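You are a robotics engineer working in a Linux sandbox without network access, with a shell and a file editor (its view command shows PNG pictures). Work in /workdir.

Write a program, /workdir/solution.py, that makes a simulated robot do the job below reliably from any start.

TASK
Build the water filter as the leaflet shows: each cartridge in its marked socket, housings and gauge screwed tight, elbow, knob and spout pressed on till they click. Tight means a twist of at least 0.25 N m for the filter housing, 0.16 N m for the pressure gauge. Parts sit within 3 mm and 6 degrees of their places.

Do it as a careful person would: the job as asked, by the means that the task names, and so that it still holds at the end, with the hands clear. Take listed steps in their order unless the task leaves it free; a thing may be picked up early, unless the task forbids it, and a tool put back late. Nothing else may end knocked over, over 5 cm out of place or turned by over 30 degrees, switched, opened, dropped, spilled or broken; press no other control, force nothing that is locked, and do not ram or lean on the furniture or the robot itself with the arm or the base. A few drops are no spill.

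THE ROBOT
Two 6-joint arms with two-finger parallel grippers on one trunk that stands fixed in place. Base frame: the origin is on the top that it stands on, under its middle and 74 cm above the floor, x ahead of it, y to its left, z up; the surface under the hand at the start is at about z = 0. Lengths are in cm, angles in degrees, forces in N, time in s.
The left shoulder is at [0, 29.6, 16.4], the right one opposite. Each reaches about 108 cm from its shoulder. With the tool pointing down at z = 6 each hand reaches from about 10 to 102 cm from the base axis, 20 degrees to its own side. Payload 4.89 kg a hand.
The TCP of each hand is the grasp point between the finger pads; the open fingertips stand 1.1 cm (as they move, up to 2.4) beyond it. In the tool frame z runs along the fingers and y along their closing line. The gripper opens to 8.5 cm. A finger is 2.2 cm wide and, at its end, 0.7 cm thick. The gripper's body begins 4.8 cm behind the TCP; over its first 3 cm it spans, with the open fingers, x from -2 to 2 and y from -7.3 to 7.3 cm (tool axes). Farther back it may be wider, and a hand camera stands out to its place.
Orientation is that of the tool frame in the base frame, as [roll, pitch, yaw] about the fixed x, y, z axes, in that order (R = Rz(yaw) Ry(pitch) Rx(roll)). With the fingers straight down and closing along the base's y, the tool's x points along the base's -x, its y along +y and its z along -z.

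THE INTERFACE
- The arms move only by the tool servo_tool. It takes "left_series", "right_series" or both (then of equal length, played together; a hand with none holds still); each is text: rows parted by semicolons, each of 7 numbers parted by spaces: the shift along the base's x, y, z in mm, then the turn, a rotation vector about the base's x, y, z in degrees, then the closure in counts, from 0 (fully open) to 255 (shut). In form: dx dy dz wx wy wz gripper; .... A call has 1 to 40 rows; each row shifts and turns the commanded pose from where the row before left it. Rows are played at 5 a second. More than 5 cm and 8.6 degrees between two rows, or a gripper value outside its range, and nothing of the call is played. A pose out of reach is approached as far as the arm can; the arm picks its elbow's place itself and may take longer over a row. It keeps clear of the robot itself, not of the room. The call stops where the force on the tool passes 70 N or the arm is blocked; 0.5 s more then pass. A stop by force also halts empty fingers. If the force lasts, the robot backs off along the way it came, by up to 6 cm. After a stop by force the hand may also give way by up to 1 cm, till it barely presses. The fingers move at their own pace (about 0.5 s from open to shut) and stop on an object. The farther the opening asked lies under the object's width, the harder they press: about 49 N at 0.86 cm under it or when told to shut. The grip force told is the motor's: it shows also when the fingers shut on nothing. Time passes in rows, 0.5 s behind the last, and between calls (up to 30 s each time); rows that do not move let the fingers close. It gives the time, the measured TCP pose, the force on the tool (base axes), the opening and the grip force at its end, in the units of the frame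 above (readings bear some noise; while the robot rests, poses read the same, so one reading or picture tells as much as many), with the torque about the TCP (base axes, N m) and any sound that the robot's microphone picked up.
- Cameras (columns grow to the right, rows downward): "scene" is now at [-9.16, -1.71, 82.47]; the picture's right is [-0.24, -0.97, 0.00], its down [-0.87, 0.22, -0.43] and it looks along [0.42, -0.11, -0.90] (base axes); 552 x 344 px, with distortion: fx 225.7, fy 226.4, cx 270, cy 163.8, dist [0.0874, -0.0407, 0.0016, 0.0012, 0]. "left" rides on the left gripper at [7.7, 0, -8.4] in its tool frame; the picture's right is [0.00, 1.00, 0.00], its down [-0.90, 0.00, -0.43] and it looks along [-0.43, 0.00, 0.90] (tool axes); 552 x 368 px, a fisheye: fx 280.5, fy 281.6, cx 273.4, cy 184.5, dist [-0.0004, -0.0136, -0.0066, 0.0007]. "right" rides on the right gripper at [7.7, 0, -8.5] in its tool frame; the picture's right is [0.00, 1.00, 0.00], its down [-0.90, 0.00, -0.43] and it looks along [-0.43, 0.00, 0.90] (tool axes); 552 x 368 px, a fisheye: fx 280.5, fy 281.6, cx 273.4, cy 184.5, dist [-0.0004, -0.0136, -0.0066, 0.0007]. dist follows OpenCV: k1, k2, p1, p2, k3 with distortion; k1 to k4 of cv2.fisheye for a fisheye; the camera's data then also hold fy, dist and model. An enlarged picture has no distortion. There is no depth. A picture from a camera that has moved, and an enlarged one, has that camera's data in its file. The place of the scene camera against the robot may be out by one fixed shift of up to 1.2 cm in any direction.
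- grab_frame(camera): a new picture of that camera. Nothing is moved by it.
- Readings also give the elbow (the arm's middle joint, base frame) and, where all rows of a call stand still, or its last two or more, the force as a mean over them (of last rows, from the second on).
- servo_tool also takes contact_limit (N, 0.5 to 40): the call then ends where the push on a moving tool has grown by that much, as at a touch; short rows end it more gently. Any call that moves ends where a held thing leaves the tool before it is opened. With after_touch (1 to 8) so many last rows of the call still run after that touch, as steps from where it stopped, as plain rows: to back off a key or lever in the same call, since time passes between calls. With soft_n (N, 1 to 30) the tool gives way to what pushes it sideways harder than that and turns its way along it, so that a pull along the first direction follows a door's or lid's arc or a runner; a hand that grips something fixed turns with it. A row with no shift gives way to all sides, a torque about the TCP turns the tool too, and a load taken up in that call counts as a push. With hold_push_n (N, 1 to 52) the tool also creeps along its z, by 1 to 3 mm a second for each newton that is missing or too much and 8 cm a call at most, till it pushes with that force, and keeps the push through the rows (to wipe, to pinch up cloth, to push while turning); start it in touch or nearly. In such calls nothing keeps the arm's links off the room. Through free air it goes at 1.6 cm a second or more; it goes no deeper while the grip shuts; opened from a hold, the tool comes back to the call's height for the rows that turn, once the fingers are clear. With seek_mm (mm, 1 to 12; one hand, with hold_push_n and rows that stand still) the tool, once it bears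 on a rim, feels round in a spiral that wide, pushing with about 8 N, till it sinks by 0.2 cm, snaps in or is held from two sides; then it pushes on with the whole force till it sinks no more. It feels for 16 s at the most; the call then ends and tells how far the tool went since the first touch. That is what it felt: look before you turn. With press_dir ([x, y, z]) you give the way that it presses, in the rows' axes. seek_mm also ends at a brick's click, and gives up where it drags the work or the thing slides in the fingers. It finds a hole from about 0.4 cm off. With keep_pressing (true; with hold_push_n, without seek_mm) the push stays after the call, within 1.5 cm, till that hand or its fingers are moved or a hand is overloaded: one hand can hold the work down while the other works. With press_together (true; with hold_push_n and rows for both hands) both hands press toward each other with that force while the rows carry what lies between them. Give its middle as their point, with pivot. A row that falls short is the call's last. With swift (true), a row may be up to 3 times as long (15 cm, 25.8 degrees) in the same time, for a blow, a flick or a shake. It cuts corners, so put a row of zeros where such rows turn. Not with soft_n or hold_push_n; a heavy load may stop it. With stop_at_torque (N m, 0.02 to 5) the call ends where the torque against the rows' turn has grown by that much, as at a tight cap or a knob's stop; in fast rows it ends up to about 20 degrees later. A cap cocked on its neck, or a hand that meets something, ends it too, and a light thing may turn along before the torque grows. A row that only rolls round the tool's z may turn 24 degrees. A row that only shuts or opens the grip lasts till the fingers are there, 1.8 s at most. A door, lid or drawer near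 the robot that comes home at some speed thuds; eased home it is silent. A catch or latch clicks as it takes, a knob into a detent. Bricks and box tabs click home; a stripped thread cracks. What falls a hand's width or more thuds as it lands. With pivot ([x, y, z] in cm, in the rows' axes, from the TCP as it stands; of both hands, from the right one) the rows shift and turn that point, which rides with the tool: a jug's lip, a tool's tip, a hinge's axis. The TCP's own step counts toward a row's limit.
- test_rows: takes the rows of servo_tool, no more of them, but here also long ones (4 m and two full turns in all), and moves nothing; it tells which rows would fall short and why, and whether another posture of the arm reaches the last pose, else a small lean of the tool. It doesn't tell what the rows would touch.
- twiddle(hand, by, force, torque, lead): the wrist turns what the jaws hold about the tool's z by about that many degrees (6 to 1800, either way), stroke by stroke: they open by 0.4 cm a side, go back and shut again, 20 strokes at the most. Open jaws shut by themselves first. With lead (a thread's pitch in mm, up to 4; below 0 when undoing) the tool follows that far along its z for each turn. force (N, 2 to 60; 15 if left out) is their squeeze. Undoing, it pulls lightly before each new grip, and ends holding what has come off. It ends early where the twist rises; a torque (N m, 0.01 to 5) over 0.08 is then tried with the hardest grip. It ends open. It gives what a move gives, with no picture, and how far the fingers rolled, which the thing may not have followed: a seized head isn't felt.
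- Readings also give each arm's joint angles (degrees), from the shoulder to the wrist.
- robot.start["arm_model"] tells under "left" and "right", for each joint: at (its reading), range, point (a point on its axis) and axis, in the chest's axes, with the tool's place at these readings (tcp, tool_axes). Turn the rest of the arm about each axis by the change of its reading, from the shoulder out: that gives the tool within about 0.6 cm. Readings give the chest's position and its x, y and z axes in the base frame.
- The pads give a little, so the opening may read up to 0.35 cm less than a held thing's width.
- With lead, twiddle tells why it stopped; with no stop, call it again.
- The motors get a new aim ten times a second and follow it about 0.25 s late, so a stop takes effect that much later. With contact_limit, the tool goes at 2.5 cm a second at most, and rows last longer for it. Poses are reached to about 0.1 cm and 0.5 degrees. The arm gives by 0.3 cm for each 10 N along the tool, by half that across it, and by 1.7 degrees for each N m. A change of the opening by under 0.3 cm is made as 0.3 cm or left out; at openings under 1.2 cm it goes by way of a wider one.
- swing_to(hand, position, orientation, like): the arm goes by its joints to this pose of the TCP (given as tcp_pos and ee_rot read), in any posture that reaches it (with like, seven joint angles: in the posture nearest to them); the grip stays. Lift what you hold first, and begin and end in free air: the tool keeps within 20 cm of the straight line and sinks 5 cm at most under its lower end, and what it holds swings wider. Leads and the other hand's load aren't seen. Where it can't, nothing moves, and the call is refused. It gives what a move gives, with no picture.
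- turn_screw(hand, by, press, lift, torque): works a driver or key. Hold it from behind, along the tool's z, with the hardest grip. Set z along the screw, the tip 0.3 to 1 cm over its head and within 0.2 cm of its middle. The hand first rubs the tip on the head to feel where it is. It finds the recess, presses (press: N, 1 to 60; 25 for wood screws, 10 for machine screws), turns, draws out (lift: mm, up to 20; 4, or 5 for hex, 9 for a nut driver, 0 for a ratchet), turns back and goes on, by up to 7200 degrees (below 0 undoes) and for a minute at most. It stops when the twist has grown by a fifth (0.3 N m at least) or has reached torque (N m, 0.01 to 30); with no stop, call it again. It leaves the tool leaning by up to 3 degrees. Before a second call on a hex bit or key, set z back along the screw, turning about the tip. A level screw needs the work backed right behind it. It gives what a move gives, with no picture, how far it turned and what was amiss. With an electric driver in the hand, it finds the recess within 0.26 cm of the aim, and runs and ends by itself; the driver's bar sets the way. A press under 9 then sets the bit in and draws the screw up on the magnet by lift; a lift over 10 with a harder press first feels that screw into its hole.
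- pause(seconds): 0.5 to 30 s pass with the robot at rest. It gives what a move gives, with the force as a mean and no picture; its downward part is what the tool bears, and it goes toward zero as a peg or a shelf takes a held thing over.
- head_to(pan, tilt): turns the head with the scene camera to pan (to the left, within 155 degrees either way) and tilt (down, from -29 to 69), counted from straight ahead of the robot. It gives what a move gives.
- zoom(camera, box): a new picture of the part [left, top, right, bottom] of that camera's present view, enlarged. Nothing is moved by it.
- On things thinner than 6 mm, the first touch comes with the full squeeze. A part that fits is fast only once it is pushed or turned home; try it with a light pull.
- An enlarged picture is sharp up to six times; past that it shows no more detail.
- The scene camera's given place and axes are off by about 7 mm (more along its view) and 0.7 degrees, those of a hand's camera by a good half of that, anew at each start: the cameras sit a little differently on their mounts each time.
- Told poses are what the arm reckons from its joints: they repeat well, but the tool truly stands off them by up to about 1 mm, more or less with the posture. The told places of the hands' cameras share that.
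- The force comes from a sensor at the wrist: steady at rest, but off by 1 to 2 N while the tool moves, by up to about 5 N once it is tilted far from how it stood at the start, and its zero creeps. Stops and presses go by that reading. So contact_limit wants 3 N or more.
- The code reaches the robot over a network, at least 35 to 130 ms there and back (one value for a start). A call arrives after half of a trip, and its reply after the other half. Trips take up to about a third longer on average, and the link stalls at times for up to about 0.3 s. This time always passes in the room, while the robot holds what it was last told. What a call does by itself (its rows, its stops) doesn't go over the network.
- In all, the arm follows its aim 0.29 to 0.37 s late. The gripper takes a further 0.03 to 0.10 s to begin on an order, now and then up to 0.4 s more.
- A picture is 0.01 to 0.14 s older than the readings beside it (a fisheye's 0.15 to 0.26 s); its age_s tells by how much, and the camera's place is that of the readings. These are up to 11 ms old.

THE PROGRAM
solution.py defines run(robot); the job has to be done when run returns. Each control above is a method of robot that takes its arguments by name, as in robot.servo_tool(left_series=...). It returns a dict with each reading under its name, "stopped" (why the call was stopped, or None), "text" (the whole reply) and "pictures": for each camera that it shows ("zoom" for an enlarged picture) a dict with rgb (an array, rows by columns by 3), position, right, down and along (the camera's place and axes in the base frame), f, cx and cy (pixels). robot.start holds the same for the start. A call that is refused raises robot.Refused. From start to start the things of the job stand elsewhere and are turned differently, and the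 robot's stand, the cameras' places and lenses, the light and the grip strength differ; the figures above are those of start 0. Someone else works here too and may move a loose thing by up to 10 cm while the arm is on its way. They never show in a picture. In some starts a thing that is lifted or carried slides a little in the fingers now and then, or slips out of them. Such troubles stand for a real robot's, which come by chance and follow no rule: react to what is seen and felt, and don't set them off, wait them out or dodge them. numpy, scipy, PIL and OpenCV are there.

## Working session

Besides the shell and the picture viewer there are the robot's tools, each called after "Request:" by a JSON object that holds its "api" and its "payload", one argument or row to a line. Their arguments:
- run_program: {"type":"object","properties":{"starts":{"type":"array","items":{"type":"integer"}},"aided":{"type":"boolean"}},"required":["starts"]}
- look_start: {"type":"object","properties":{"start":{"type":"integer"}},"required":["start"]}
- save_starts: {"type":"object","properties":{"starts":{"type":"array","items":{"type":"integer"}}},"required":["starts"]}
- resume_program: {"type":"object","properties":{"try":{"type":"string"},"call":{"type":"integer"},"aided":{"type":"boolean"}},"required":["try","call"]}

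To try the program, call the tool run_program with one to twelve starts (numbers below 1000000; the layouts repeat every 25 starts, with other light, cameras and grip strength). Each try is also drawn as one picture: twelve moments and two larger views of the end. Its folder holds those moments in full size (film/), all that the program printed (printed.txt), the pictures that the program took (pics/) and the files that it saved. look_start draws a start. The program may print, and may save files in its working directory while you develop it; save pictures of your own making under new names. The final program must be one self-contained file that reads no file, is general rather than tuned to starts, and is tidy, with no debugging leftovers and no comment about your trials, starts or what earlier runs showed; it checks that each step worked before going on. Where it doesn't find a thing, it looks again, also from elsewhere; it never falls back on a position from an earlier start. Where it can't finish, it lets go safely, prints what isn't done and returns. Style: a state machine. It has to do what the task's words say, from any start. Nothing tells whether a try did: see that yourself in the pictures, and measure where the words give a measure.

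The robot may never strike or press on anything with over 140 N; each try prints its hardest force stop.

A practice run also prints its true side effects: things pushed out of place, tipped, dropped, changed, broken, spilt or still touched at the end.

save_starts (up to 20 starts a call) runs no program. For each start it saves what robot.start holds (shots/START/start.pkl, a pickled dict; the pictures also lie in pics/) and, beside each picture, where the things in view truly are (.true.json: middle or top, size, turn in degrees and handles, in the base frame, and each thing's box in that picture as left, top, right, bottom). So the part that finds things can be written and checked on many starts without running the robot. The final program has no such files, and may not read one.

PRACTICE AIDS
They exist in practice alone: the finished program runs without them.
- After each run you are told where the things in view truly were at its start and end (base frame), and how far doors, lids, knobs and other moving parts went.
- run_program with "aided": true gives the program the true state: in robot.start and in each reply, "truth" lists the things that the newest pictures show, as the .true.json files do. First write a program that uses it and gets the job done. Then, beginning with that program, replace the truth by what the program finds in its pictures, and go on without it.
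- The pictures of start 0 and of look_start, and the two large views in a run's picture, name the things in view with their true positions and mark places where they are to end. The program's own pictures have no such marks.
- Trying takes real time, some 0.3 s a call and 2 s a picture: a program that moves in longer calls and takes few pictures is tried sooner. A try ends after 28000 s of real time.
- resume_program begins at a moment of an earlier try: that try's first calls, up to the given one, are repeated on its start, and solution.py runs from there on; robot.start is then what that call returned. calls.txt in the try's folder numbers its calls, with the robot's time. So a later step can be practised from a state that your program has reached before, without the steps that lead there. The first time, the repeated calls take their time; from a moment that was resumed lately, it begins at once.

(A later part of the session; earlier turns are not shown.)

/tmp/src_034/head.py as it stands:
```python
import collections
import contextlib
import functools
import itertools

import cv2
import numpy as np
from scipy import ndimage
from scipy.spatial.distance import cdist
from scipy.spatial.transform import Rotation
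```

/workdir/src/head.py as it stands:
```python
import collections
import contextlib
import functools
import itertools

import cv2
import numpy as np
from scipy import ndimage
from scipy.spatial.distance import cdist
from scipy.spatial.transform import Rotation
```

```bash
cd /workdir && ls && wc -l src/* && cat dev/mk.sh dev/build.sh dev/all.sh && cat dev/dry.py
```

```text
__pycache__
dev
pics
runs
shots
solution.py
src
start0
tab.py
   101 src/a_geometry.py
   203 src/b_shapes.py
   114 src/b_z_parts.py
   162 src/c_arms.py
   389 src/d_motion.py
   186 src/e_views.py
   224 src/f_match.py
   226 src/g_grips.py
   266 src/h_eyes.py
    10 src/head.py
   520 src/i_job.py
  2401 total
#!/bin/bash
# mk.sh [folder call state] [extra.py]
cd /workdir; dev/build.sh solution.py dev/w.py
if [ -n "$3" ]; then echo "RESUME=('$1',$2,'$3')" >> solution.py; shift 3; fi
[ -n "$1" ] && cat "$1" >> solution.py
python3 -m py_compile solution.py && echo built
#!/bin/bash
# build.sh out extra...
cd /workdir; out=$1; shift
cat src/head.py src/[a-i]_*.py "$@" > $out
#!/bin/bash
# all.sh layouts... : dry runs on two cores
cd /workdir; export OMP_NUM_THREADS=1 OPENBLAS_NUM_THREADS=1
printf '%s\n' "$@" | xargs -P 2 -n 1 python3 dev/dry.py
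# kinematic dry run with true perception:  python3 dev/dry.py [-v] layouts...
import sys,glob,json,pickle,time,traceback
for f in ['/workdir/src/head.py']+sorted(glob.glob('/workdir/src/[a-i]_*.py')): exec(compile(open(f).read(),f,'exec'))
np.set_printoptions(suppress=True,precision=1,linewidth=200)
NAMES={'filter base':'base','rubber gasket':'gasket','sediment cartridge':'sediment','carbon cartridge':'carbon','mineral cartridge':'mineral','filter housing':'housing','mesh strainer':'strainer','inlet elbow':'elbow','pressure gauge':'gauge','tap knob':'knob','swan-neck spout':'spout','water filter leaflet':'leaflet','gasket rest':'rest','fittings board':'board'}
def truth_of(n):
    seen={}
    for s in (n,n+25,n+50):
      for f in glob.glob('/workdir/shots/%d/pics/*.true.json'%s):
        d=json.load(open(f))
        for t in (d if isinstance(d,list) else d['things']):
            if t['name'] in NAMES and abs(t['centre'][1])<85: seen[t['name'],round(t['centre'][0]/2+.26),round(t['centre'][1]/2+.26)]=t
    for f in glob.glob('/workdir/runs/*_start%d/view_[1-7]?_*.pkl'%n)[:40]:
        for t in pickle.load(open(f,'rb')).get('truth') or []:
            if t['name'] in NAMES and abs(t['centre'][1])<85: seen[t['name'],round(t['centre'][0]/2+.26),round(t['centre'][1]/2+.26)]=t
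    return list(seen.values())
def to_thing(t):
    k=NAMES[t['name']]; R=np.eye(3); yaw=t['yaw']
    if t['tilt']>45 and k!='leaflet': R=RESTS[k][0] if k in('elbow','spout') else LYING
    if k=='elbow': yaw+=180
    if k=='spout' and t['tilt']>45 and t['centre'][2]>1.2: R=rot([t['tilt'],0,0])
    T=pose((0,0,0),rot([0,0,yaw])@R); T[:3,3]=t['centre']-apply(T,SHAPES[k].centre)
    T[2,3]-=min(apply(T,SHAPES[k].skin)[:,2].min(),0); return Thing(k,T)
def layout(n):
    out=[]
    for t in map(to_thing,truth_of(n)):
        if all(o.kind!=t.kind or norm(o.centre-t.centre)>3 for o in out) and sum(o.kind==t.kind for o in out)<KIT[t.kind]: out.append(t)
    g=[t for t in out if t.kind=='gasket']
    if not any(t.kind=='rest' for t in out) and len(g)==3: out.append(Thing('rest',pose(np.mean([t.centre for t in g],0)*[1,1,0],g[0].T[:3,:3])))
    return out
class Dry:
    Refused=type('Refused',(Exception,),{})
    def __init__(s,n):
        s.start=pickle.load(open('/workdir/shots/%d/start.pkl'%n,'rb')); s.r={k:v for k,v in s.start.items() if k!='pictures'}; s.r['text']=''; s.n=0; s.hold={'left':0,'right':0}; s.T={}; s.r['time']=0
    def servo_tool(s,**a):
        h='left' if 'left_series' in a else 'right'; rig=s.job.rig; T=rig.aims[h]; s.n+=1; s.r['text']=''
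        for row in a[h+'_series'].split(';'):
            v=np.array(row.split(),float); T2=shifted(turned(T,v[3:6]),v[:3]/10); q=rig.arms[h].solve(T2); s.r['time']+=0.2
            if norm(v[:3])>50 or (norm(v[3:6])>8.6 and not(norm(v[3:6])<24 and angle_between(np.abs(v[3:6]),np.abs(T[:3,2]))<1)): raise s.Refused('row too long %s'%v)
            if not np.isfinite(q).all(): s.r['text']='out of reach'; s.say('REACH',h,T2[:3,3]); break
            if np.abs(q-np.delete(s.r[h+'_joint angles'],2)).max()>60: s.say('JUMP',h,q)
            T=T2; s.r[h+'_joint angles']=np.insert(q,2,0); gap=8.5*(1-v[6]/255)
            if gap>s.hold[h]: s.hold[h]=0
            s.r[h+'_finger_gap']=max(gap,s.hold[h])
            for t in s.true:
                if t.kind in TALL and t in rig.standing()+[t]*(t not in rig.things) and np.min(rig.arms[h].shoulder_gaps([q[0]],t))<0: s.say('SHOULDER',h,t.kind)
        s.r[h+'_tcp_pos']=T[:3,3].copy(); s.r[h+'_ee_rot']=Rotation.from_matrix(T[:3,:3]).as_euler('xyz',degrees=True); s.r['time']+=0.7
        return dict(s.r,stopped='torque' if 'stop_at_torque' in a else None)
    def head_to(s,**a): return dict(s.r)
    def say(s,*a):
        m=' '.join(map(str,a))
        if m not in s.notes: s.notes.append(m)
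class V:
    def __init__(s,c): s.camera=c
    def closer(s,t): return s
    def expect(s,t): pass
    def share(s,t): return 1
Camera.view=lambda s,p,z: V(s); Camera.learn_table=lambda s,v: None; HeadCamera.face=lambda s,p: None
Eyes.follow=Eyes.weigh_up=Eyes.anchor=lambda s,*a,**k: 0.8
Eyes.seating=lambda s,*a,**k:(0.8,np.zeros(3))
def discover(s,kind,views,spots,count,least,confirm=None,tumbled=False):
    new=[t for t in s.rig.robot.true if t.kind==kind and t not in s.rig.things and np.linalg.norm(spots-t.centre[:2],axis=1).min()<1][:count]
    s.rig.things+=new; [confirm(t) for t in new if confirm]; return [(0.8,t) for t in new]
Eyes.discover=discover; Eyes.take_stock=lambda s,v: None
def calibrate(s,hand,base,overview):
    away=-90 if hand=='left' else 90; n=sum(len(s.look(base.centre,30,d,sight_line(az,sl),(hand,),yaw,[base])) for az,sl,d,yaw in ((0,0,40,0),(0,0,24,180),(away,36,30,away+180),(away+120,36,30,away+300),(away-120,36,30,away+60)))
    if n<4: s.rig.robot.say('calib',hand,n)
    return 0.8
Eyes.calibrate=calibrate
_g=Job.grasp
def grasp(s,hand,grip):
    j=s.rig.jaws
    def jaws(h,g): s.rig.robot.hold[h]=grip.width; return j(h,g)
    s.rig.jaws=jaws
    try: _g(s,hand,grip)
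    finally: del s.rig.jaws
    s.rig.robot.trail.append('%s%s%.0f'%(hand[0].upper(),grip.way[0],(25*grip.cost)**.5))
Job.grasp=grasp
def push(s,*a,**k): s.rig.clicked=True
_tt=Job.touch_top
def touch_top(s):
    f=s.rig.feel; s.rig.feel=lambda h,g,*a: f(h,shifted(g,0.8*EZ),*a)
    try: return _tt(s)
    finally: del s.rig.feel
Job.touch_top=touch_top
Job.push=push; Job.tighten=lambda s,*a: True
def wrapped(name,after):
    f=getattr(Job,name)
    def g(s,*a): r=f(s,*a); after(s,r); return r
    g.__name__=name; setattr(Job,name,g)
wrapped('carry',lambda s,r: s.watcher or s.rig.robot.trail.append('nowatch'))
wrapped('survey',lambda s,r: [setattr(t,'doubt',0.0) for t in s.rig.things])
wrapped('set_aside',lambda s,r: s.rig.robot.trail.append('ASIDE'))
wrapped('next_step',lambda s,r: s.steps and s.rig.robot.trail.append('|'+s.step.kind[:3]))
_rec=Job.recover
def recover(s):
    e=s.rig.robot.exc; s.rig.robot.trail.append('!'+'>'.join(x.name for x in traceback.extract_tb(e.__traceback__) if x.name not in('g','run')))
    if DEBUG: DEBUG(s,e)
    return _rec(s)
Job.recover=recover; DEBUG=None
def dry(n,change=None):
    rb=Dry(n); rb.true=layout(n); rb.notes=[]; rb.trail=[]; job=rb.job=Job(rb); t0=time.process_time()
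    if change: change(job,rb.true)
    kinds=[t.kind for t in rb.true]; lack=[k for k,c in KIT.items() if kinds.count(k)<c]
    job.steps=[st for i,st in enumerate(job.steps) if sum(x.kind==st.kind for x in job.steps[:i])<kinds.count(st.kind)]
    KIT0=dict(KIT); KIT.update({k:kinds.count(k) for k in KIT}); out=[]
    globals()['print']=lambda *a: (setattr(rb,'exc',a[-1]),out.append(' '.join(map(str,a))[:90]))
    count=[0]; ns=job.next_step
    def limited():
        count[0]+=1
        if count[0]>40: raise RuntimeError('loop')
        return ns()
    job.next_step=limited
    try: job.run()
    except Exception as e: out.append('CRASH '+repr(e)+str([(x.name,x.lineno) for x in traceback.extract_tb(e.__traceback__)][-4:]))
    del globals()['print']; KIT.update(KIT0)
    tr=' '.join(rb.trail).replace(' |','|'); print(n,'OK' if not job.steps else 'FAIL','t%.0f cpu%.0f'%(rb.r['time'],time.process_time()-t0),'lack',lack,tr[:330] if VERB or job.steps else ' '.join(x for x in tr.split('|') if 'ASIDE' in x or 'nowatch' in x or '!' in x or 't5' in x)[:260],rb.notes[:4] or '',list(dict.fromkeys(out))[:4] or '',flush=True)
    return job
VERB='-v' in sys.argv
if __name__=='__main__' and sys.argv[0].endswith('dry.py'):
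    for n in [int(a) for a in sys.argv[1:] if a.isdigit()]: dry(n)
def assembled(n,k):
    rb=Dry(n); rb.true=layout(n); rb.notes=[]; rb.trail=[]; job=rb.job=Job(rb)
    base=[t for t in rb.true if t.kind=='base'][0]; job.eyes.base=base
    things=list(rb.true)
    for st in STEPS[:k]:
        t=([t for t in things if t.kind==st.kind and t not in job.eyes.mounted] or [Thing(st.kind,None)])[0]; t.T=st.seat(base,st.home); job.eyes.mounted.append(t)
        if t not in things: things.append(t)
    job.rig.things=things; job.steps=STEPS[k:]
    return job
def why(rig,hand,q,other=None):
    other=rig.parks(OTHER[hand])[-1] if other is None else other
    if not np.isfinite(q).all(): return 'ik'
    a,b,r=rig.arms[hand].links(q); c,d,_=rig.arms[OTHER[hand]].links(other); i,j=SELF_PAIRS
    s=segment_gaps(a[i],b[i],a[j],b[j])-r[i]-r[j]-3.7; p=segment_gaps(a[3:,None],b[3:,None],POLE[0],POLE[1])-r[3:,None]-POLE[2]-2; o=segment_gaps(a[:,None],b[:,None],c,d)-r[:,None]-r-ARMS_APART
    k=np.unravel_index(p.argmin(),p.shape)
    return 'self%d-%d %.1f pole%d-%d %.1f oth %.1f all %.1f'%(i[s.argmin()],j[s.argmin()],s.min(),k[0]+3,k[1],p.min(),o.min(),rig.arm_margin(hand,q[None],other[None])[0])
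```

```bash
cd /workdir && cat src/i_job.py
```

```text
# ----------------------------------------------------------------------------
# The job: a state machine. Each state does its part, checks it and gives the next state.
# ----------------------------------------------------------------------------
DOWN = [0, 0, -1]
TRIES = 8  # setbacks within one step before the robot gives up


class Job:
    def __init__(self, robot):
        self.rig = Rig(robot)
        self.eyes = Eyes(self.rig)
        self.planner = Planner(self.rig)
        self.steps = list(STEPS)
        self.setbacks = 0
        self.fast = False  # whether the part of this step was felt or heard to be fast
        self.part = self.hand = self.grip = self.watcher = None
        self.side_views = []
        self.shifted = []  # the things that were to be put out of the way
        self.unloaded = np.zeros(3)

    def run(self):
        state = self.check_shoulders
        while state:
            try:
                state = state()
            except (Setback, self.rig.robot.Refused) as trouble:
                print("setback:", trouble)
                self.setbacks += 1
                state = self.recover if self.setbacks < TRIES else self.give_up

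    @property
    def step(self):
        return self.steps[0]

    def loose(self, kind):
        return [thing for thing in self.rig.standing(self.eyes.mounted) if thing.kind == kind]

    # --- getting to know the table ---
    def check_shoulders(self):
        self.rig.floor = UNSEEN_FLOOR
        for hand in HANDS:
            self.eyes.check_shoulder(hand)
        return self.survey

    def survey(self):
        rig, eyes = self.rig, self.eyes
        views = eyes.overview(all_round(24) if self.setbacks else -EZ)
        tall, rig.things = [thing for thing in rig.things if thing.doubt], []
        found = eyes.discover("base", views, TABLE, 1, 0.1)
        eyes.discover("leaflet", views, BACK, 1, 0.0)
        rig.things += tall
        if not found:
            raise Setback("the base isn't to be seen")
        base, rig.floor = found[0][1], TRAVEL_FLOOR + 1
        for hand in HANDS:
            if eyes.calibrate(hand, base, views) < GLIMPSED:
                raise Setback(f"the {hand} camera doesn't make out the base")
        for thing in filter(rig.cramps, tall):
            views += eyes.look(thing.centre, 24, 30, all_round(36), skip=[thing])
        eyes.base, rig.things, rig.floor = base, [base], TRAVEL_FLOOR
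        found = eyes.discover("leaflet", views, BACK, 1, 0.0)
        for kind, count in eyes.missing().items():
            found += eyes.discover(kind, views, TABLE, count, 0.1)
        for score, thing in found:
            if score < 0.5 and thing.kind not in FURNITURE and not eyes.examine(thing):
                eyes.forget(thing)
        return self.next_step

    def search(self):
        """Looks for all that isn't accounted for: round where it was, then all over the table."""
        eyes = self.eyes
        for views, spots in eyes.sweeps():
            eyes.take_stock(views)
            for kind, count in eyes.missing().items():
                if kind in FURNITURE:
                    eyes.discover(kind, views, spots, count, 0.4)
                else:
                    eyes.discover(kind, views, spots, count, 0.2, eyes.examine, tumbled=True)
            if not eyes.missing():
                break
        eyes.lost.clear()
        if not self.loose(self.step.kind):
            print(f"no {self.step.kind} is to be found")
            return self.give_up
        return self.next_step

    # --- fetching a part ---
    def next_step(self):
        rig, eyes = self.rig, self.eyes
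        self.part, self.fast = None, False
        if not self.steps:
            return self.finish
        if self.setbacks >= TRIES:
            return self.give_up
        if eyes.lost or not self.loose(self.step.kind):
            return self.search
        for thing in filter(rig.cramps, rig.standing([*eyes.mounted, *self.shifted])):
            if thing.kind in TALL and self.planner.pick(thing):
                self.part = thing
                self.shifted.append(thing)
                return self.locate
        self.part = min(self.loose(self.step.kind), key=lambda thing: norm(thing.centre - eyes.base.centre))
        return self.locate

    def locate(self):
        self.side_views = self.eyes.examine(self.part)
        if not self.side_views:
            raise Setback(f"the {self.part.kind} isn't where it was")
        return self.pick

    def pick(self):
        rig, part = self.rig, self.part
        choice = self.planner.pick(part, self.step if part.kind == self.step.kind else None, self.eyes.base)
        if not choice:
            return self.make_room
        self.hand, self.grip, part.T, leads_on = choice
        self.planner.tried[self.hand, self.grip] += 1
        hand, away = self.hand, -(part.T @ self.grip.T)[:3, 2]
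        rig.jaws(hand, self.grip.opening)
        rig.approach(hand, part.T @ self.grip.T, away)
        rig.feel(hand, shifted(part.T @ self.grip.T, 5 * away))
        view = self.eyes.cameras[hand].view(part.centre, 2 * part.shape.reach + 4)
        if self.eyes.follow(part, [view], 0.4) < LIKELY or self.eyes.follow(part, self.side_views + [view], 0.3) < LIKELY:
            raise Setback(f"the {part.kind} isn't where it was")
        self.grasp(hand, self.grip)
        rig.hold(hand, part, self.grip)
        if rig.feel(hand, shifted(rig.tool(hand), 2 * EZ), 0.4, 7):
            self.let_go()
            raise Setback(f"the {part.kind} is stuck")
        rig.withdraw(hand, unit(away + EZ))
        return self.onward() if leads_on else self.set_aside

    def make_room(self):
        """Turns to the loose part that is nearest to one that can't be taken, to get it out of the way."""
        rig, part = self.rig, self.part
        others = [thing for thing in rig.standing([part, *self.eyes.mounted, *self.shifted]) if thing.kind not in FURNITURE]
        for thing in sorted(others, key=lambda thing: thing.distance(part.centre[None])[0]):
            if (thing.kind == part.kind or thing.distance(part.centre[None])[0] < 12) and self.planner.pick(thing):
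                self.part = thing
                self.shifted.append(thing)
                return self.locate
        raise Setback(f"neither hand can take the {part.kind}")

    def onward(self):
        return self.carry if self.grip.way == "top" and self.mount_plan()[0] < np.inf else self.pass_over

    def grasp(self, hand, grip):
        """Feels its way in to the part from close by, and shuts on it."""
        rig, goal = self.rig, self.part.T @ grip.T
        inward, self.unloaded = goal[:3, 2], rig.force(hand)
        deeper = 0.3 * (self.part.kind == "gasket")  # down to what it lies on
        touched = rig.line(hand, shifted(goal, -3.5 * inward), 0.5)["stopped"] or rig.feel(hand, shifted(goal, -inward), 0.4, 4)
        touched = touched or rig.feel(hand, shifted(goal, deeper * inward), 0.1, 3.5)
        if touched:
            rig.ease(hand, self.unloaded)
        if (goal - rig.tool(hand))[:3, 3] @ inward > 0.3:
            raise Setback(f"the {hand} hand met something on its way to the {self.part.kind}")
        rig.jaws(hand, grip.squeeze)
        if not rig.holds(hand, grip):
            raise Setback(f"the {hand} hand has no proper hold on the {self.part.kind}")

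    def mount_plan(self):
        in_hand = self.rig.load[self.hand][1]
        return self.planner.mount(self.hand, self.part, inv(in_hand), self.grip.opening, self.step, self.eyes.base)

    def pass_over(self):
        rig, eyes, part = self.rig, self.eyes, self.part
        giver, taker = self.hand, OTHER[self.hand]
        taken, place = self.planner.meeting(giver, self.grip, self.step, eyes.base)
        rig.make_way(giver, rig.arms[giver].solve(place @ inv(rig.load[giver][1])))
        rig.travel(giver, place @ inv(rig.load[giver][1]))
        rig.jaws(taker, taken.opening)
        rig.travel(taker, part.T @ taken.T @ pose(-STANDOFF * EZ))
        for spread, back in ((0.8, 4.5), (0.3, 3.5)):
            views = [camera.view(part.centre, 2 * part.shape.reach + 4) for camera in eyes.cameras.values()]
            eyes.weigh_up(giver, views, spread)
            rig.line(taker, part.T @ taken.T @ pose(-back * EZ), 1.0)
        self.grasp(taker, taken)
        rig.load[giver] = None
        rig.hold(taker, part, taken)
        rig.jaws(giver, self.grip.opening)
        self.hand, self.grip = taker, taken
        rig.line(giver, rig.tool(giver) @ pose(-STANDOFF * EZ), 1.0)
        return self.carry

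    def set_aside(self):
        """Puts the part down on open table, to be taken afresh."""
        rig, hand, part = self.rig, self.hand, self.part
        place = self.planner.resting_place(hand, self.grip.opening)
        goal = place @ inv(rig.load[hand][1])
        rig.approach(hand, shifted(goal, 0.5 * EZ), EZ)
        self.unloaded = rig.force(hand)
        if not rig.feel(hand, shifted(goal, 1.5 * EZ)):
            rig.feel(hand, shifted(goal, -1.5 * EZ), 0.2, 3.5)
        self.let_go()
        part.T = rested(part.kind, part.T, [])
        rig.withdraw(hand, -rig.tool(hand)[:3, 2], 4.0)
        self.setbacks += part.kind == self.step.kind
        return self.next_step

    # --- mounting it ---
    def over_seat(self, height):
        """The tool's pose at which the held part stands straight over its seat, with its foot at a height."""
        seat = self.step.seat(self.eyes.base, height)
        if self.part.shape.round:
            seat[:3, :3] = rot_between(self.part.T[:3, 2], EZ) @ self.part.T[:3, :3]
        return seat @ inv(self.rig.load[self.hand][1])

    def carry(self):
        rig, eyes, hand, step = self.rig, self.eyes, self.hand, self.step
        cost, spin = self.mount_plan()
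        if cost == np.inf:
            raise Setback(f"the {hand} hand can't bring the {self.part.kind} to its seat")
        low = step.seat(eyes.base, step.rim + 1) @ spin @ inv(rig.load[hand][1])
        rig.approach(hand, low, EZ)
        self.watch([rig.joints(hand), rig.arms[hand].solve(low)])
        return self.aim

    def watch(self, others):
        """Brings the free hand's camera to where it sees the seat from the side, clear of the working arm's postures."""
        eyes, step = self.eyes, self.step
        own_side = yaw_of(self.rig.tool(self.hand)[:3, 0]) + 180
        wanted = [sight_line(own_side + turn, 55) for turn in (70, -70, 110, -110)]
        port = step.seat(eyes.base, step.rim + 0.5)[:3, 3]
        self.watcher = eyes.station(port, 24, wanted, (OTHER[self.hand],), skip=[eyes.base, *self.under()], others=others)

    def under(self):
        """The parts that are already in the seat of this step."""
        seat = self.step.seat(self.eyes.base, 0)[:2, 3]
        return [thing for thing in self.eyes.mounted if norm(thing.T[:2, 3] - seat) < 1]

    def seat_views(self):
        seat = self.step.seat(self.eyes.base, self.step.home)[:3, 3]
        size = max(22, 2 * norm(self.part.centre - seat) + 12)
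        cameras = [self.eyes.cameras[self.hand]] + [self.watcher] * bool(self.watcher)
        return [camera.view((seat + self.part.centre) / 2, size) for camera in cameras]

    def sight(self, spread):
        """Measures how the held part stands to the base."""
        views = self.seat_views()
        if self.eyes.anchor(views, spread) < GLIMPSED:
            raise Setback("the base isn't where it was")
        self.eyes.weigh_up(self.hand, [view.closer(self.part) for view in views], spread)

    def aim(self):
        rig, hand = self.rig, self.hand
        self.sight(0.9)
        rig.line(hand, self.over_seat(self.part.T[2, 3]), 1.0)
        for _ in range(4):
            goal = self.over_seat(self.step.rim + 1)
            if rig.feel(hand, goal):
                raise Setback(f"the {self.part.kind} met something above its seat")
            rig.settle(hand, goal)
            self.sight(0.3)
            shift, turn = difference(self.part.T, self.over_seat(self.part.T[2, 3]) @ rig.load[hand][1])
            if norm(shift) < 0.2 and norm(turn) < 3:
                rig.settle(hand, self.over_seat(self.step.rim + 0.6))
                return self.insert
        raise Setback(f"the {self.part.kind} won't stay over its seat")

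    def push(self, newtons, count=6, **options):
        return self.rig.stand(self.hand, count, hold_push_n=newtons, press_dir=DOWN, **options)

    def let_go(self):
        rig = self.rig
        rig.ease(self.hand, self.unloaded)
        rig.load[self.hand] = None
        rig.jaws(self.hand, max(self.grip.width + 1.0, 1.6))

    def insert(self):
        rig, hand, step = self.rig, self.hand, self.step
        self.unloaded, rig.clicked = rig.force(hand), False
        rig.feel(hand, self.over_seat(step.home - 0.2), 0.12, 3.5)
        for options in ({}, {}, {"seek_mm": 5}) if step.fastening != "strip down" else ():
            self.push(9, **options)
            if self.part.T[2, 3] < step.entered:
                break
        if self.part.T[2, 3] > step.entered:
            raise Setback(f"the {self.part.kind} doesn't go into its seat")
        if step.fastening == "screw":
            self.start_thread()
        elif step.fastening != "strip down":
            for newtons in (22, 35, 50)[:3 if step.kind == "spout" else 2]:
                if not rig.clicked:
                    self.push(newtons)
        self.let_go()
        self.eyes.mounted.append(self.part)
        self.fast = step.fastening == "click" and rig.clicked
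        self.clear_of_part()
        return self.inspect if self.fast else self.fastening()

    def fastening(self):
        return {"strip down": self.strip_down, "screw": self.screw}.get(self.step.fastening, self.press)

    def start_thread(self):
        """Gives the part its first turn in the grip that brought it."""
        rig, hand = self.rig, self.hand
        poses = np.array([turned(rig.tool(hand), -5 * k * EZ, self.part.T[:3, 3]) for k in range(1, 19)])
        Q = rig.arms[hand].solve(poses)
        rig.make_way(hand, Q, stay=True)
        good = (rig.room(hand, Q, self.grip.opening, None, [self.part]) > 0.4) & (np.abs(Q[:, 5] - rig.joints(hand)[5]) < 120)
        if good[0]:
            rig.play(hand, list(poses[:int(np.cumprod(good).sum())]), hold_push_n=9, press_dir=DOWN)

    def stand_over(self, point, gap):
        """The hand, its poses all round and their costs for working on the part with the fingertips round a point."""
        point = point + fingertip(gap) * EZ
        self.hand, poses, costs = self.planner.upright(point, gap, (self.hand, OTHER[self.hand]), [self.part, self.eyes.base])
        return poses, costs + np.abs(self.rig.arms[self.hand].solve(poses)[:, 5] - self.rig.joints(self.hand)[5]) / 10

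    def come_down(self, goal, gap, above):
        """Brings the empty hand, at an opening, to a little above a pose."""
        rig, hand = self.rig, self.hand
        rig.jaws(hand, gap)
        rig.travel(hand, shifted(goal, above * EZ))
        rig.settle(hand, shifted(goal, above * EZ))
        self.unloaded = rig.force(hand)

    def clear_of_part(self):
        """Draws the open hand straight back, till its fingers are above the part."""
        rig, hand = self.rig, self.hand
        top = apply(self.part.T, self.part.shape.skin)[:, 2].max()
        away = -rig.tool(hand)[:3, 2]
        rig.line(hand, shifted(rig.tool(hand), max(top + 4.5 - rig.tool(hand)[2, 3], 0) / away[2] * away), 1.0)

    def strip_down(self):
        """Strips the gasket down its collar with the fingertips, from two sides."""
        rig = self.rig
        poses, costs = self.stand_over(self.step.top(self.eyes.base), 5.3)
        first = int(np.argmin(np.nan_to_num(costs + np.roll(costs, -6), nan=np.inf)))
        for goal in (poses[first], poses[(first + 6) % 24]):
            for gap in (5.0, 5.4):
                self.come_down(goal, gap, 2.2)
                rig.feel(self.hand, shifted(goal, -0.4 * EZ), 0.2, 12)
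                if self.lift_off(goal) < 0.3:
                    break
            else:
                raise Setback("the gasket doesn't go down its collar")
        self.fast = True
        return self.inspect

    def lift_off(self, goal):
        """Takes the fingertips off the part. Gives how far above a pose they stood."""
        rig, hand = self.rig, self.hand
        high = rig.tool(hand)[2, 3] - goal[2, 3]
        rig.ease(hand, self.unloaded)
        rig.line(hand, shifted(goal, (max(high, 0) + 2.5) * EZ), 1.0)
        return high

    def touch_top(self):
        """Sets the shut fingertips on the part in its seat. Gives the pose they have there once it is home."""
        rig, step = self.rig, self.step
        poses, costs = self.stand_over(step.top(self.eyes.base), 0.0)
        goal = poses[np.nanargmin(costs)]
        self.come_down(goal, 0.0, step.rim - step.home + 0.8)
        rig.feel(self.hand, shifted(goal, -0.8 * EZ), 0.2, 4)
        if not -0.5 < rig.tool(self.hand)[2, 3] - goal[2, 3] < step.entered - step.home + 0.15:
            self.lift_off(goal)
            self.eyes.forget(self.part)
            raise Setback(f"the {step.kind} isn't in its seat")
        return goal

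    def press(self):
        """Presses the part home with the shut fingertips."""
        rig, step = self.rig, self.step
        goal = self.touch_top()
        self.push(50 if norm((goal - step.seat(self.eyes.base, 0))[:2, 3]) < 1 else 20, 8)
        for _ in range(2 * (step.fastening == "click" and step.kind != "spout")):
            if not rig.clicked:
                self.push(52, 12)
        if self.lift_off(goal) > 0.25 or (step.fastening == "click" and not rig.clicked):
            raise Setback(f"the {self.part.kind} doesn't go home")
        return self.tick_off

    def screw(self):
        """Turns the part stroke by stroke in a light grip, which slips before the thread can strip, till it is tight."""
        rig, step = self.rig, self.step
        width, height, depth = HOLDS[step.kind]["top"]
        poses, costs = self.stand_over(step.seat(self.eyes.base, step.home + height - depth + 0.2)[:3, 3], width + 1.0)
        hand, rolls = self.hand, self.rig.arms[self.hand].solve(poses)[:, 5]
        runs = [np.cumprod([np.isfinite(costs[k - j]) and abs(rolls[k - j] - rolls[k]) < 170 for j in range(11)]).sum()
                for k in range(24)]
        first = int(np.argmax(runs - np.nan_to_num(costs) / 1000))
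        start, stroke = poses[first], 15 * (runs[first] - 1)
        if stroke < 30:
            raise Setback(f"there is no room to turn the {step.kind}")
        rig.make_way(hand, rig.arms[hand].solve(poses[first - np.arange(runs[first])]))
        self.come_down(start, width + 1.0, 4.0)
        if rig.feel(hand, start, 0.4):
            raise Setback(f"the {hand} hand met something on its way to the {step.kind}")
        free = rig.torque(hand)[2]
        for _ in range(int(2200 / stroke)):
            rig.jaws(hand, width - 0.3)
            T = rig.aims[hand]
            turn = [turned(shifted(T, -0.1 * k / stroke * EZ), -k * EZ) for k in np.arange(7.5, stroke + 1, 7.5)]
            if rig.play(hand, turn, stop_at_torque=0.8 * step.tight)["stopped"]:
                self.fast = self.tighten(free, turn[-1])
            else:  # a hand that is off the part's axis is dragged round it
                orbit = (rot(-stroke * EZ) - np.eye(3))[:2, :2]
                off = np.linalg.solve(orbit, (rig.tool(hand) - T)[:2, 3]) * min(stroke / 150, 1) ** 2
                start, rig.aims[hand] = shifted(start, -np.append(off, 0).clip(-0.1, 0.1)), turn[-1]
            rig.play(hand, [width + 1.0] + ([] if self.fast else between(rig.aims[hand], start, int(stroke / 22) + 1)))
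            if self.fast:
                self.clear_of_part()
                return self.inspect
            rig.settle(hand, start)
        raise Setback(f"the {step.kind} doesn't come tight")

    def tighten(self, free, limit):
        """Creeps on in a firmer grip till the twist is well over what is asked. Tells whether it got there."""
        rig, hand = self.rig, self.hand
        rig.jaws(hand, HOLDS[self.step.kind]["top"][0] - 0.6)
        twists = [0.0]
        while len(twists) < 20 and difference(rig.tool(hand), limit)[1][2] < 8:
            rig.play(hand, [turned(rig.aims[hand], -1.2 * EZ)])
            twists.append(rig.torque(hand)[2] - free)
            if min(twists[-2:]) > 1.4 * self.step.tight:
                return True
        return False

    def inspect(self):
        """Makes sure that the part is in its seat and, if it is to be fast by now, all the way down."""
        step, part = self.step, self.part
        part.T = step.seat(self.eyes.base, step.home)
        high = self.see_gasket() if step.kind == "gasket" else self.lift_off(self.touch_top())
        if not self.fast:
            return self.fastening()
        if high > 0.3:
            self.fast = False
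            raise Setback(f"the {part.kind} isn't all the way down")
        return self.tick_off

    def see_gasket(self):
        """Looks from one side after another till the gasket shows round its collar. Gives how high it stands."""
        eyes, part = self.eyes, self.part
        self.rig.withdraw(self.hand, EZ)
        for wanted in (all_round(36), *[sight_line(side, 36) for side in (0, 120, 240)]):
            views = eyes.look(part.centre, 24, 24, wanted, (self.hand, OTHER[self.hand]), skip=[eyes.base, part])
            if views and eyes.anchor(views, 0.5) > GLIMPSED:
                score, shift = eyes.seating(part, [views[0].closer(part)])
                if score > GLIMPSED and norm(shift[:2]) < 0.6:
                    return shift[2]
        eyes.forget(part)
        raise Setback("the gasket isn't round its collar")

    def tick_off(self):
        self.part.T = self.step.seat(self.eyes.base, self.step.home)
        self.rig.withdraw(self.hand, EZ)
        self.steps.pop(0)
        self.planner.tried.clear()
        self.setbacks = 0
        return self.next_step

    # --- when something has gone wrong ---
    def free(self, hand):
        """Gets a hand out into free air; it lets go of a part that is stuck."""
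        rig = self.rig
        if rig.load[hand] and not rig.holds(hand, self.grip):
            rig.load[hand] = None
        if rig.room(hand, rig.joints(hand), floor=rig.floor, margin=-100)[0] > TRAVEL_ROOM:
            return
        if rig.load[hand] and rig.feel(hand, shifted(rig.tool(hand), 2 * EZ), 0.3, 8):
            self.let_go()
        if not rig.load[hand]:
            rig.jaws(hand, rig.gap(hand) + 1.0)
            rig.withdraw(hand, -rig.tool(hand)[:3, 2])
        rig.withdraw(hand, EZ)

    def recover(self):
        """Frees the hands, looks how things stand and takes up the step again from there."""
        rig, eyes, part = self.rig, self.eyes, self.part
        for hand in sorted(HANDS, key=lambda hand: bool(rig.load[hand])):
            self.free(hand)
        held = any(rig.load.values())
        at_seat = eyes.base and part in rig.things and norm((part.T - self.step.seat(eyes.base, 0))[:2, 3]) < 1
        if part in rig.things and not held and not at_seat:
            eyes.forget(part)
        if rig.bumped or (part and part.kind in TALL and part not in rig.things):
            for hand in (hand for hand in HANDS if not rig.load[hand]):
                eyes.check_shoulder(hand)
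            rig.bumped = False
        if not eyes.base:
            return self.survey
        if (held or at_seat) and not eyes.refind_base():
            raise Setback("the base isn't to be seen")
        if held:
            return self.onward() if part.kind == self.step.kind and self.setbacks % 3 else self.set_aside
        if not at_seat:
            return self.next_step
        eyes.mounted = [thing for thing in eyes.mounted if thing is not part]
        if self.setbacks % 3 == 0 and not self.fast and part.kind != "gasket":  # it is taken out and put in afresh
            return self.locate
        eyes.mounted.append(part)
        return self.inspect

    def give_up(self):
        """Puts down what is held, clears the hands away and tells what is left undone."""
        for action in (*[functools.partial(self.free, hand) for hand in HANDS], self.set_aside, self.finish):
            try:
                if action != self.set_aside or any(self.rig.load.values()):
                    action()
            except (Setback, self.rig.robot.Refused) as trouble:
                print("setback:", trouble)
        print("not done:", ", ".join(step.kind for step in self.steps) or "parking the arms")
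        return None

    def finish(self):
        """Parks the arms."""
        for hand in sorted(HANDS, key=lambda hand: self.rig.joints(hand)[0]):
            for park in self.rig.parks(hand):
                with contextlib.suppress(NoWay):
                    self.rig.travel(hand, park, polite=True)
                    break
        return None


def run(robot):
    Job(robot).run()
```

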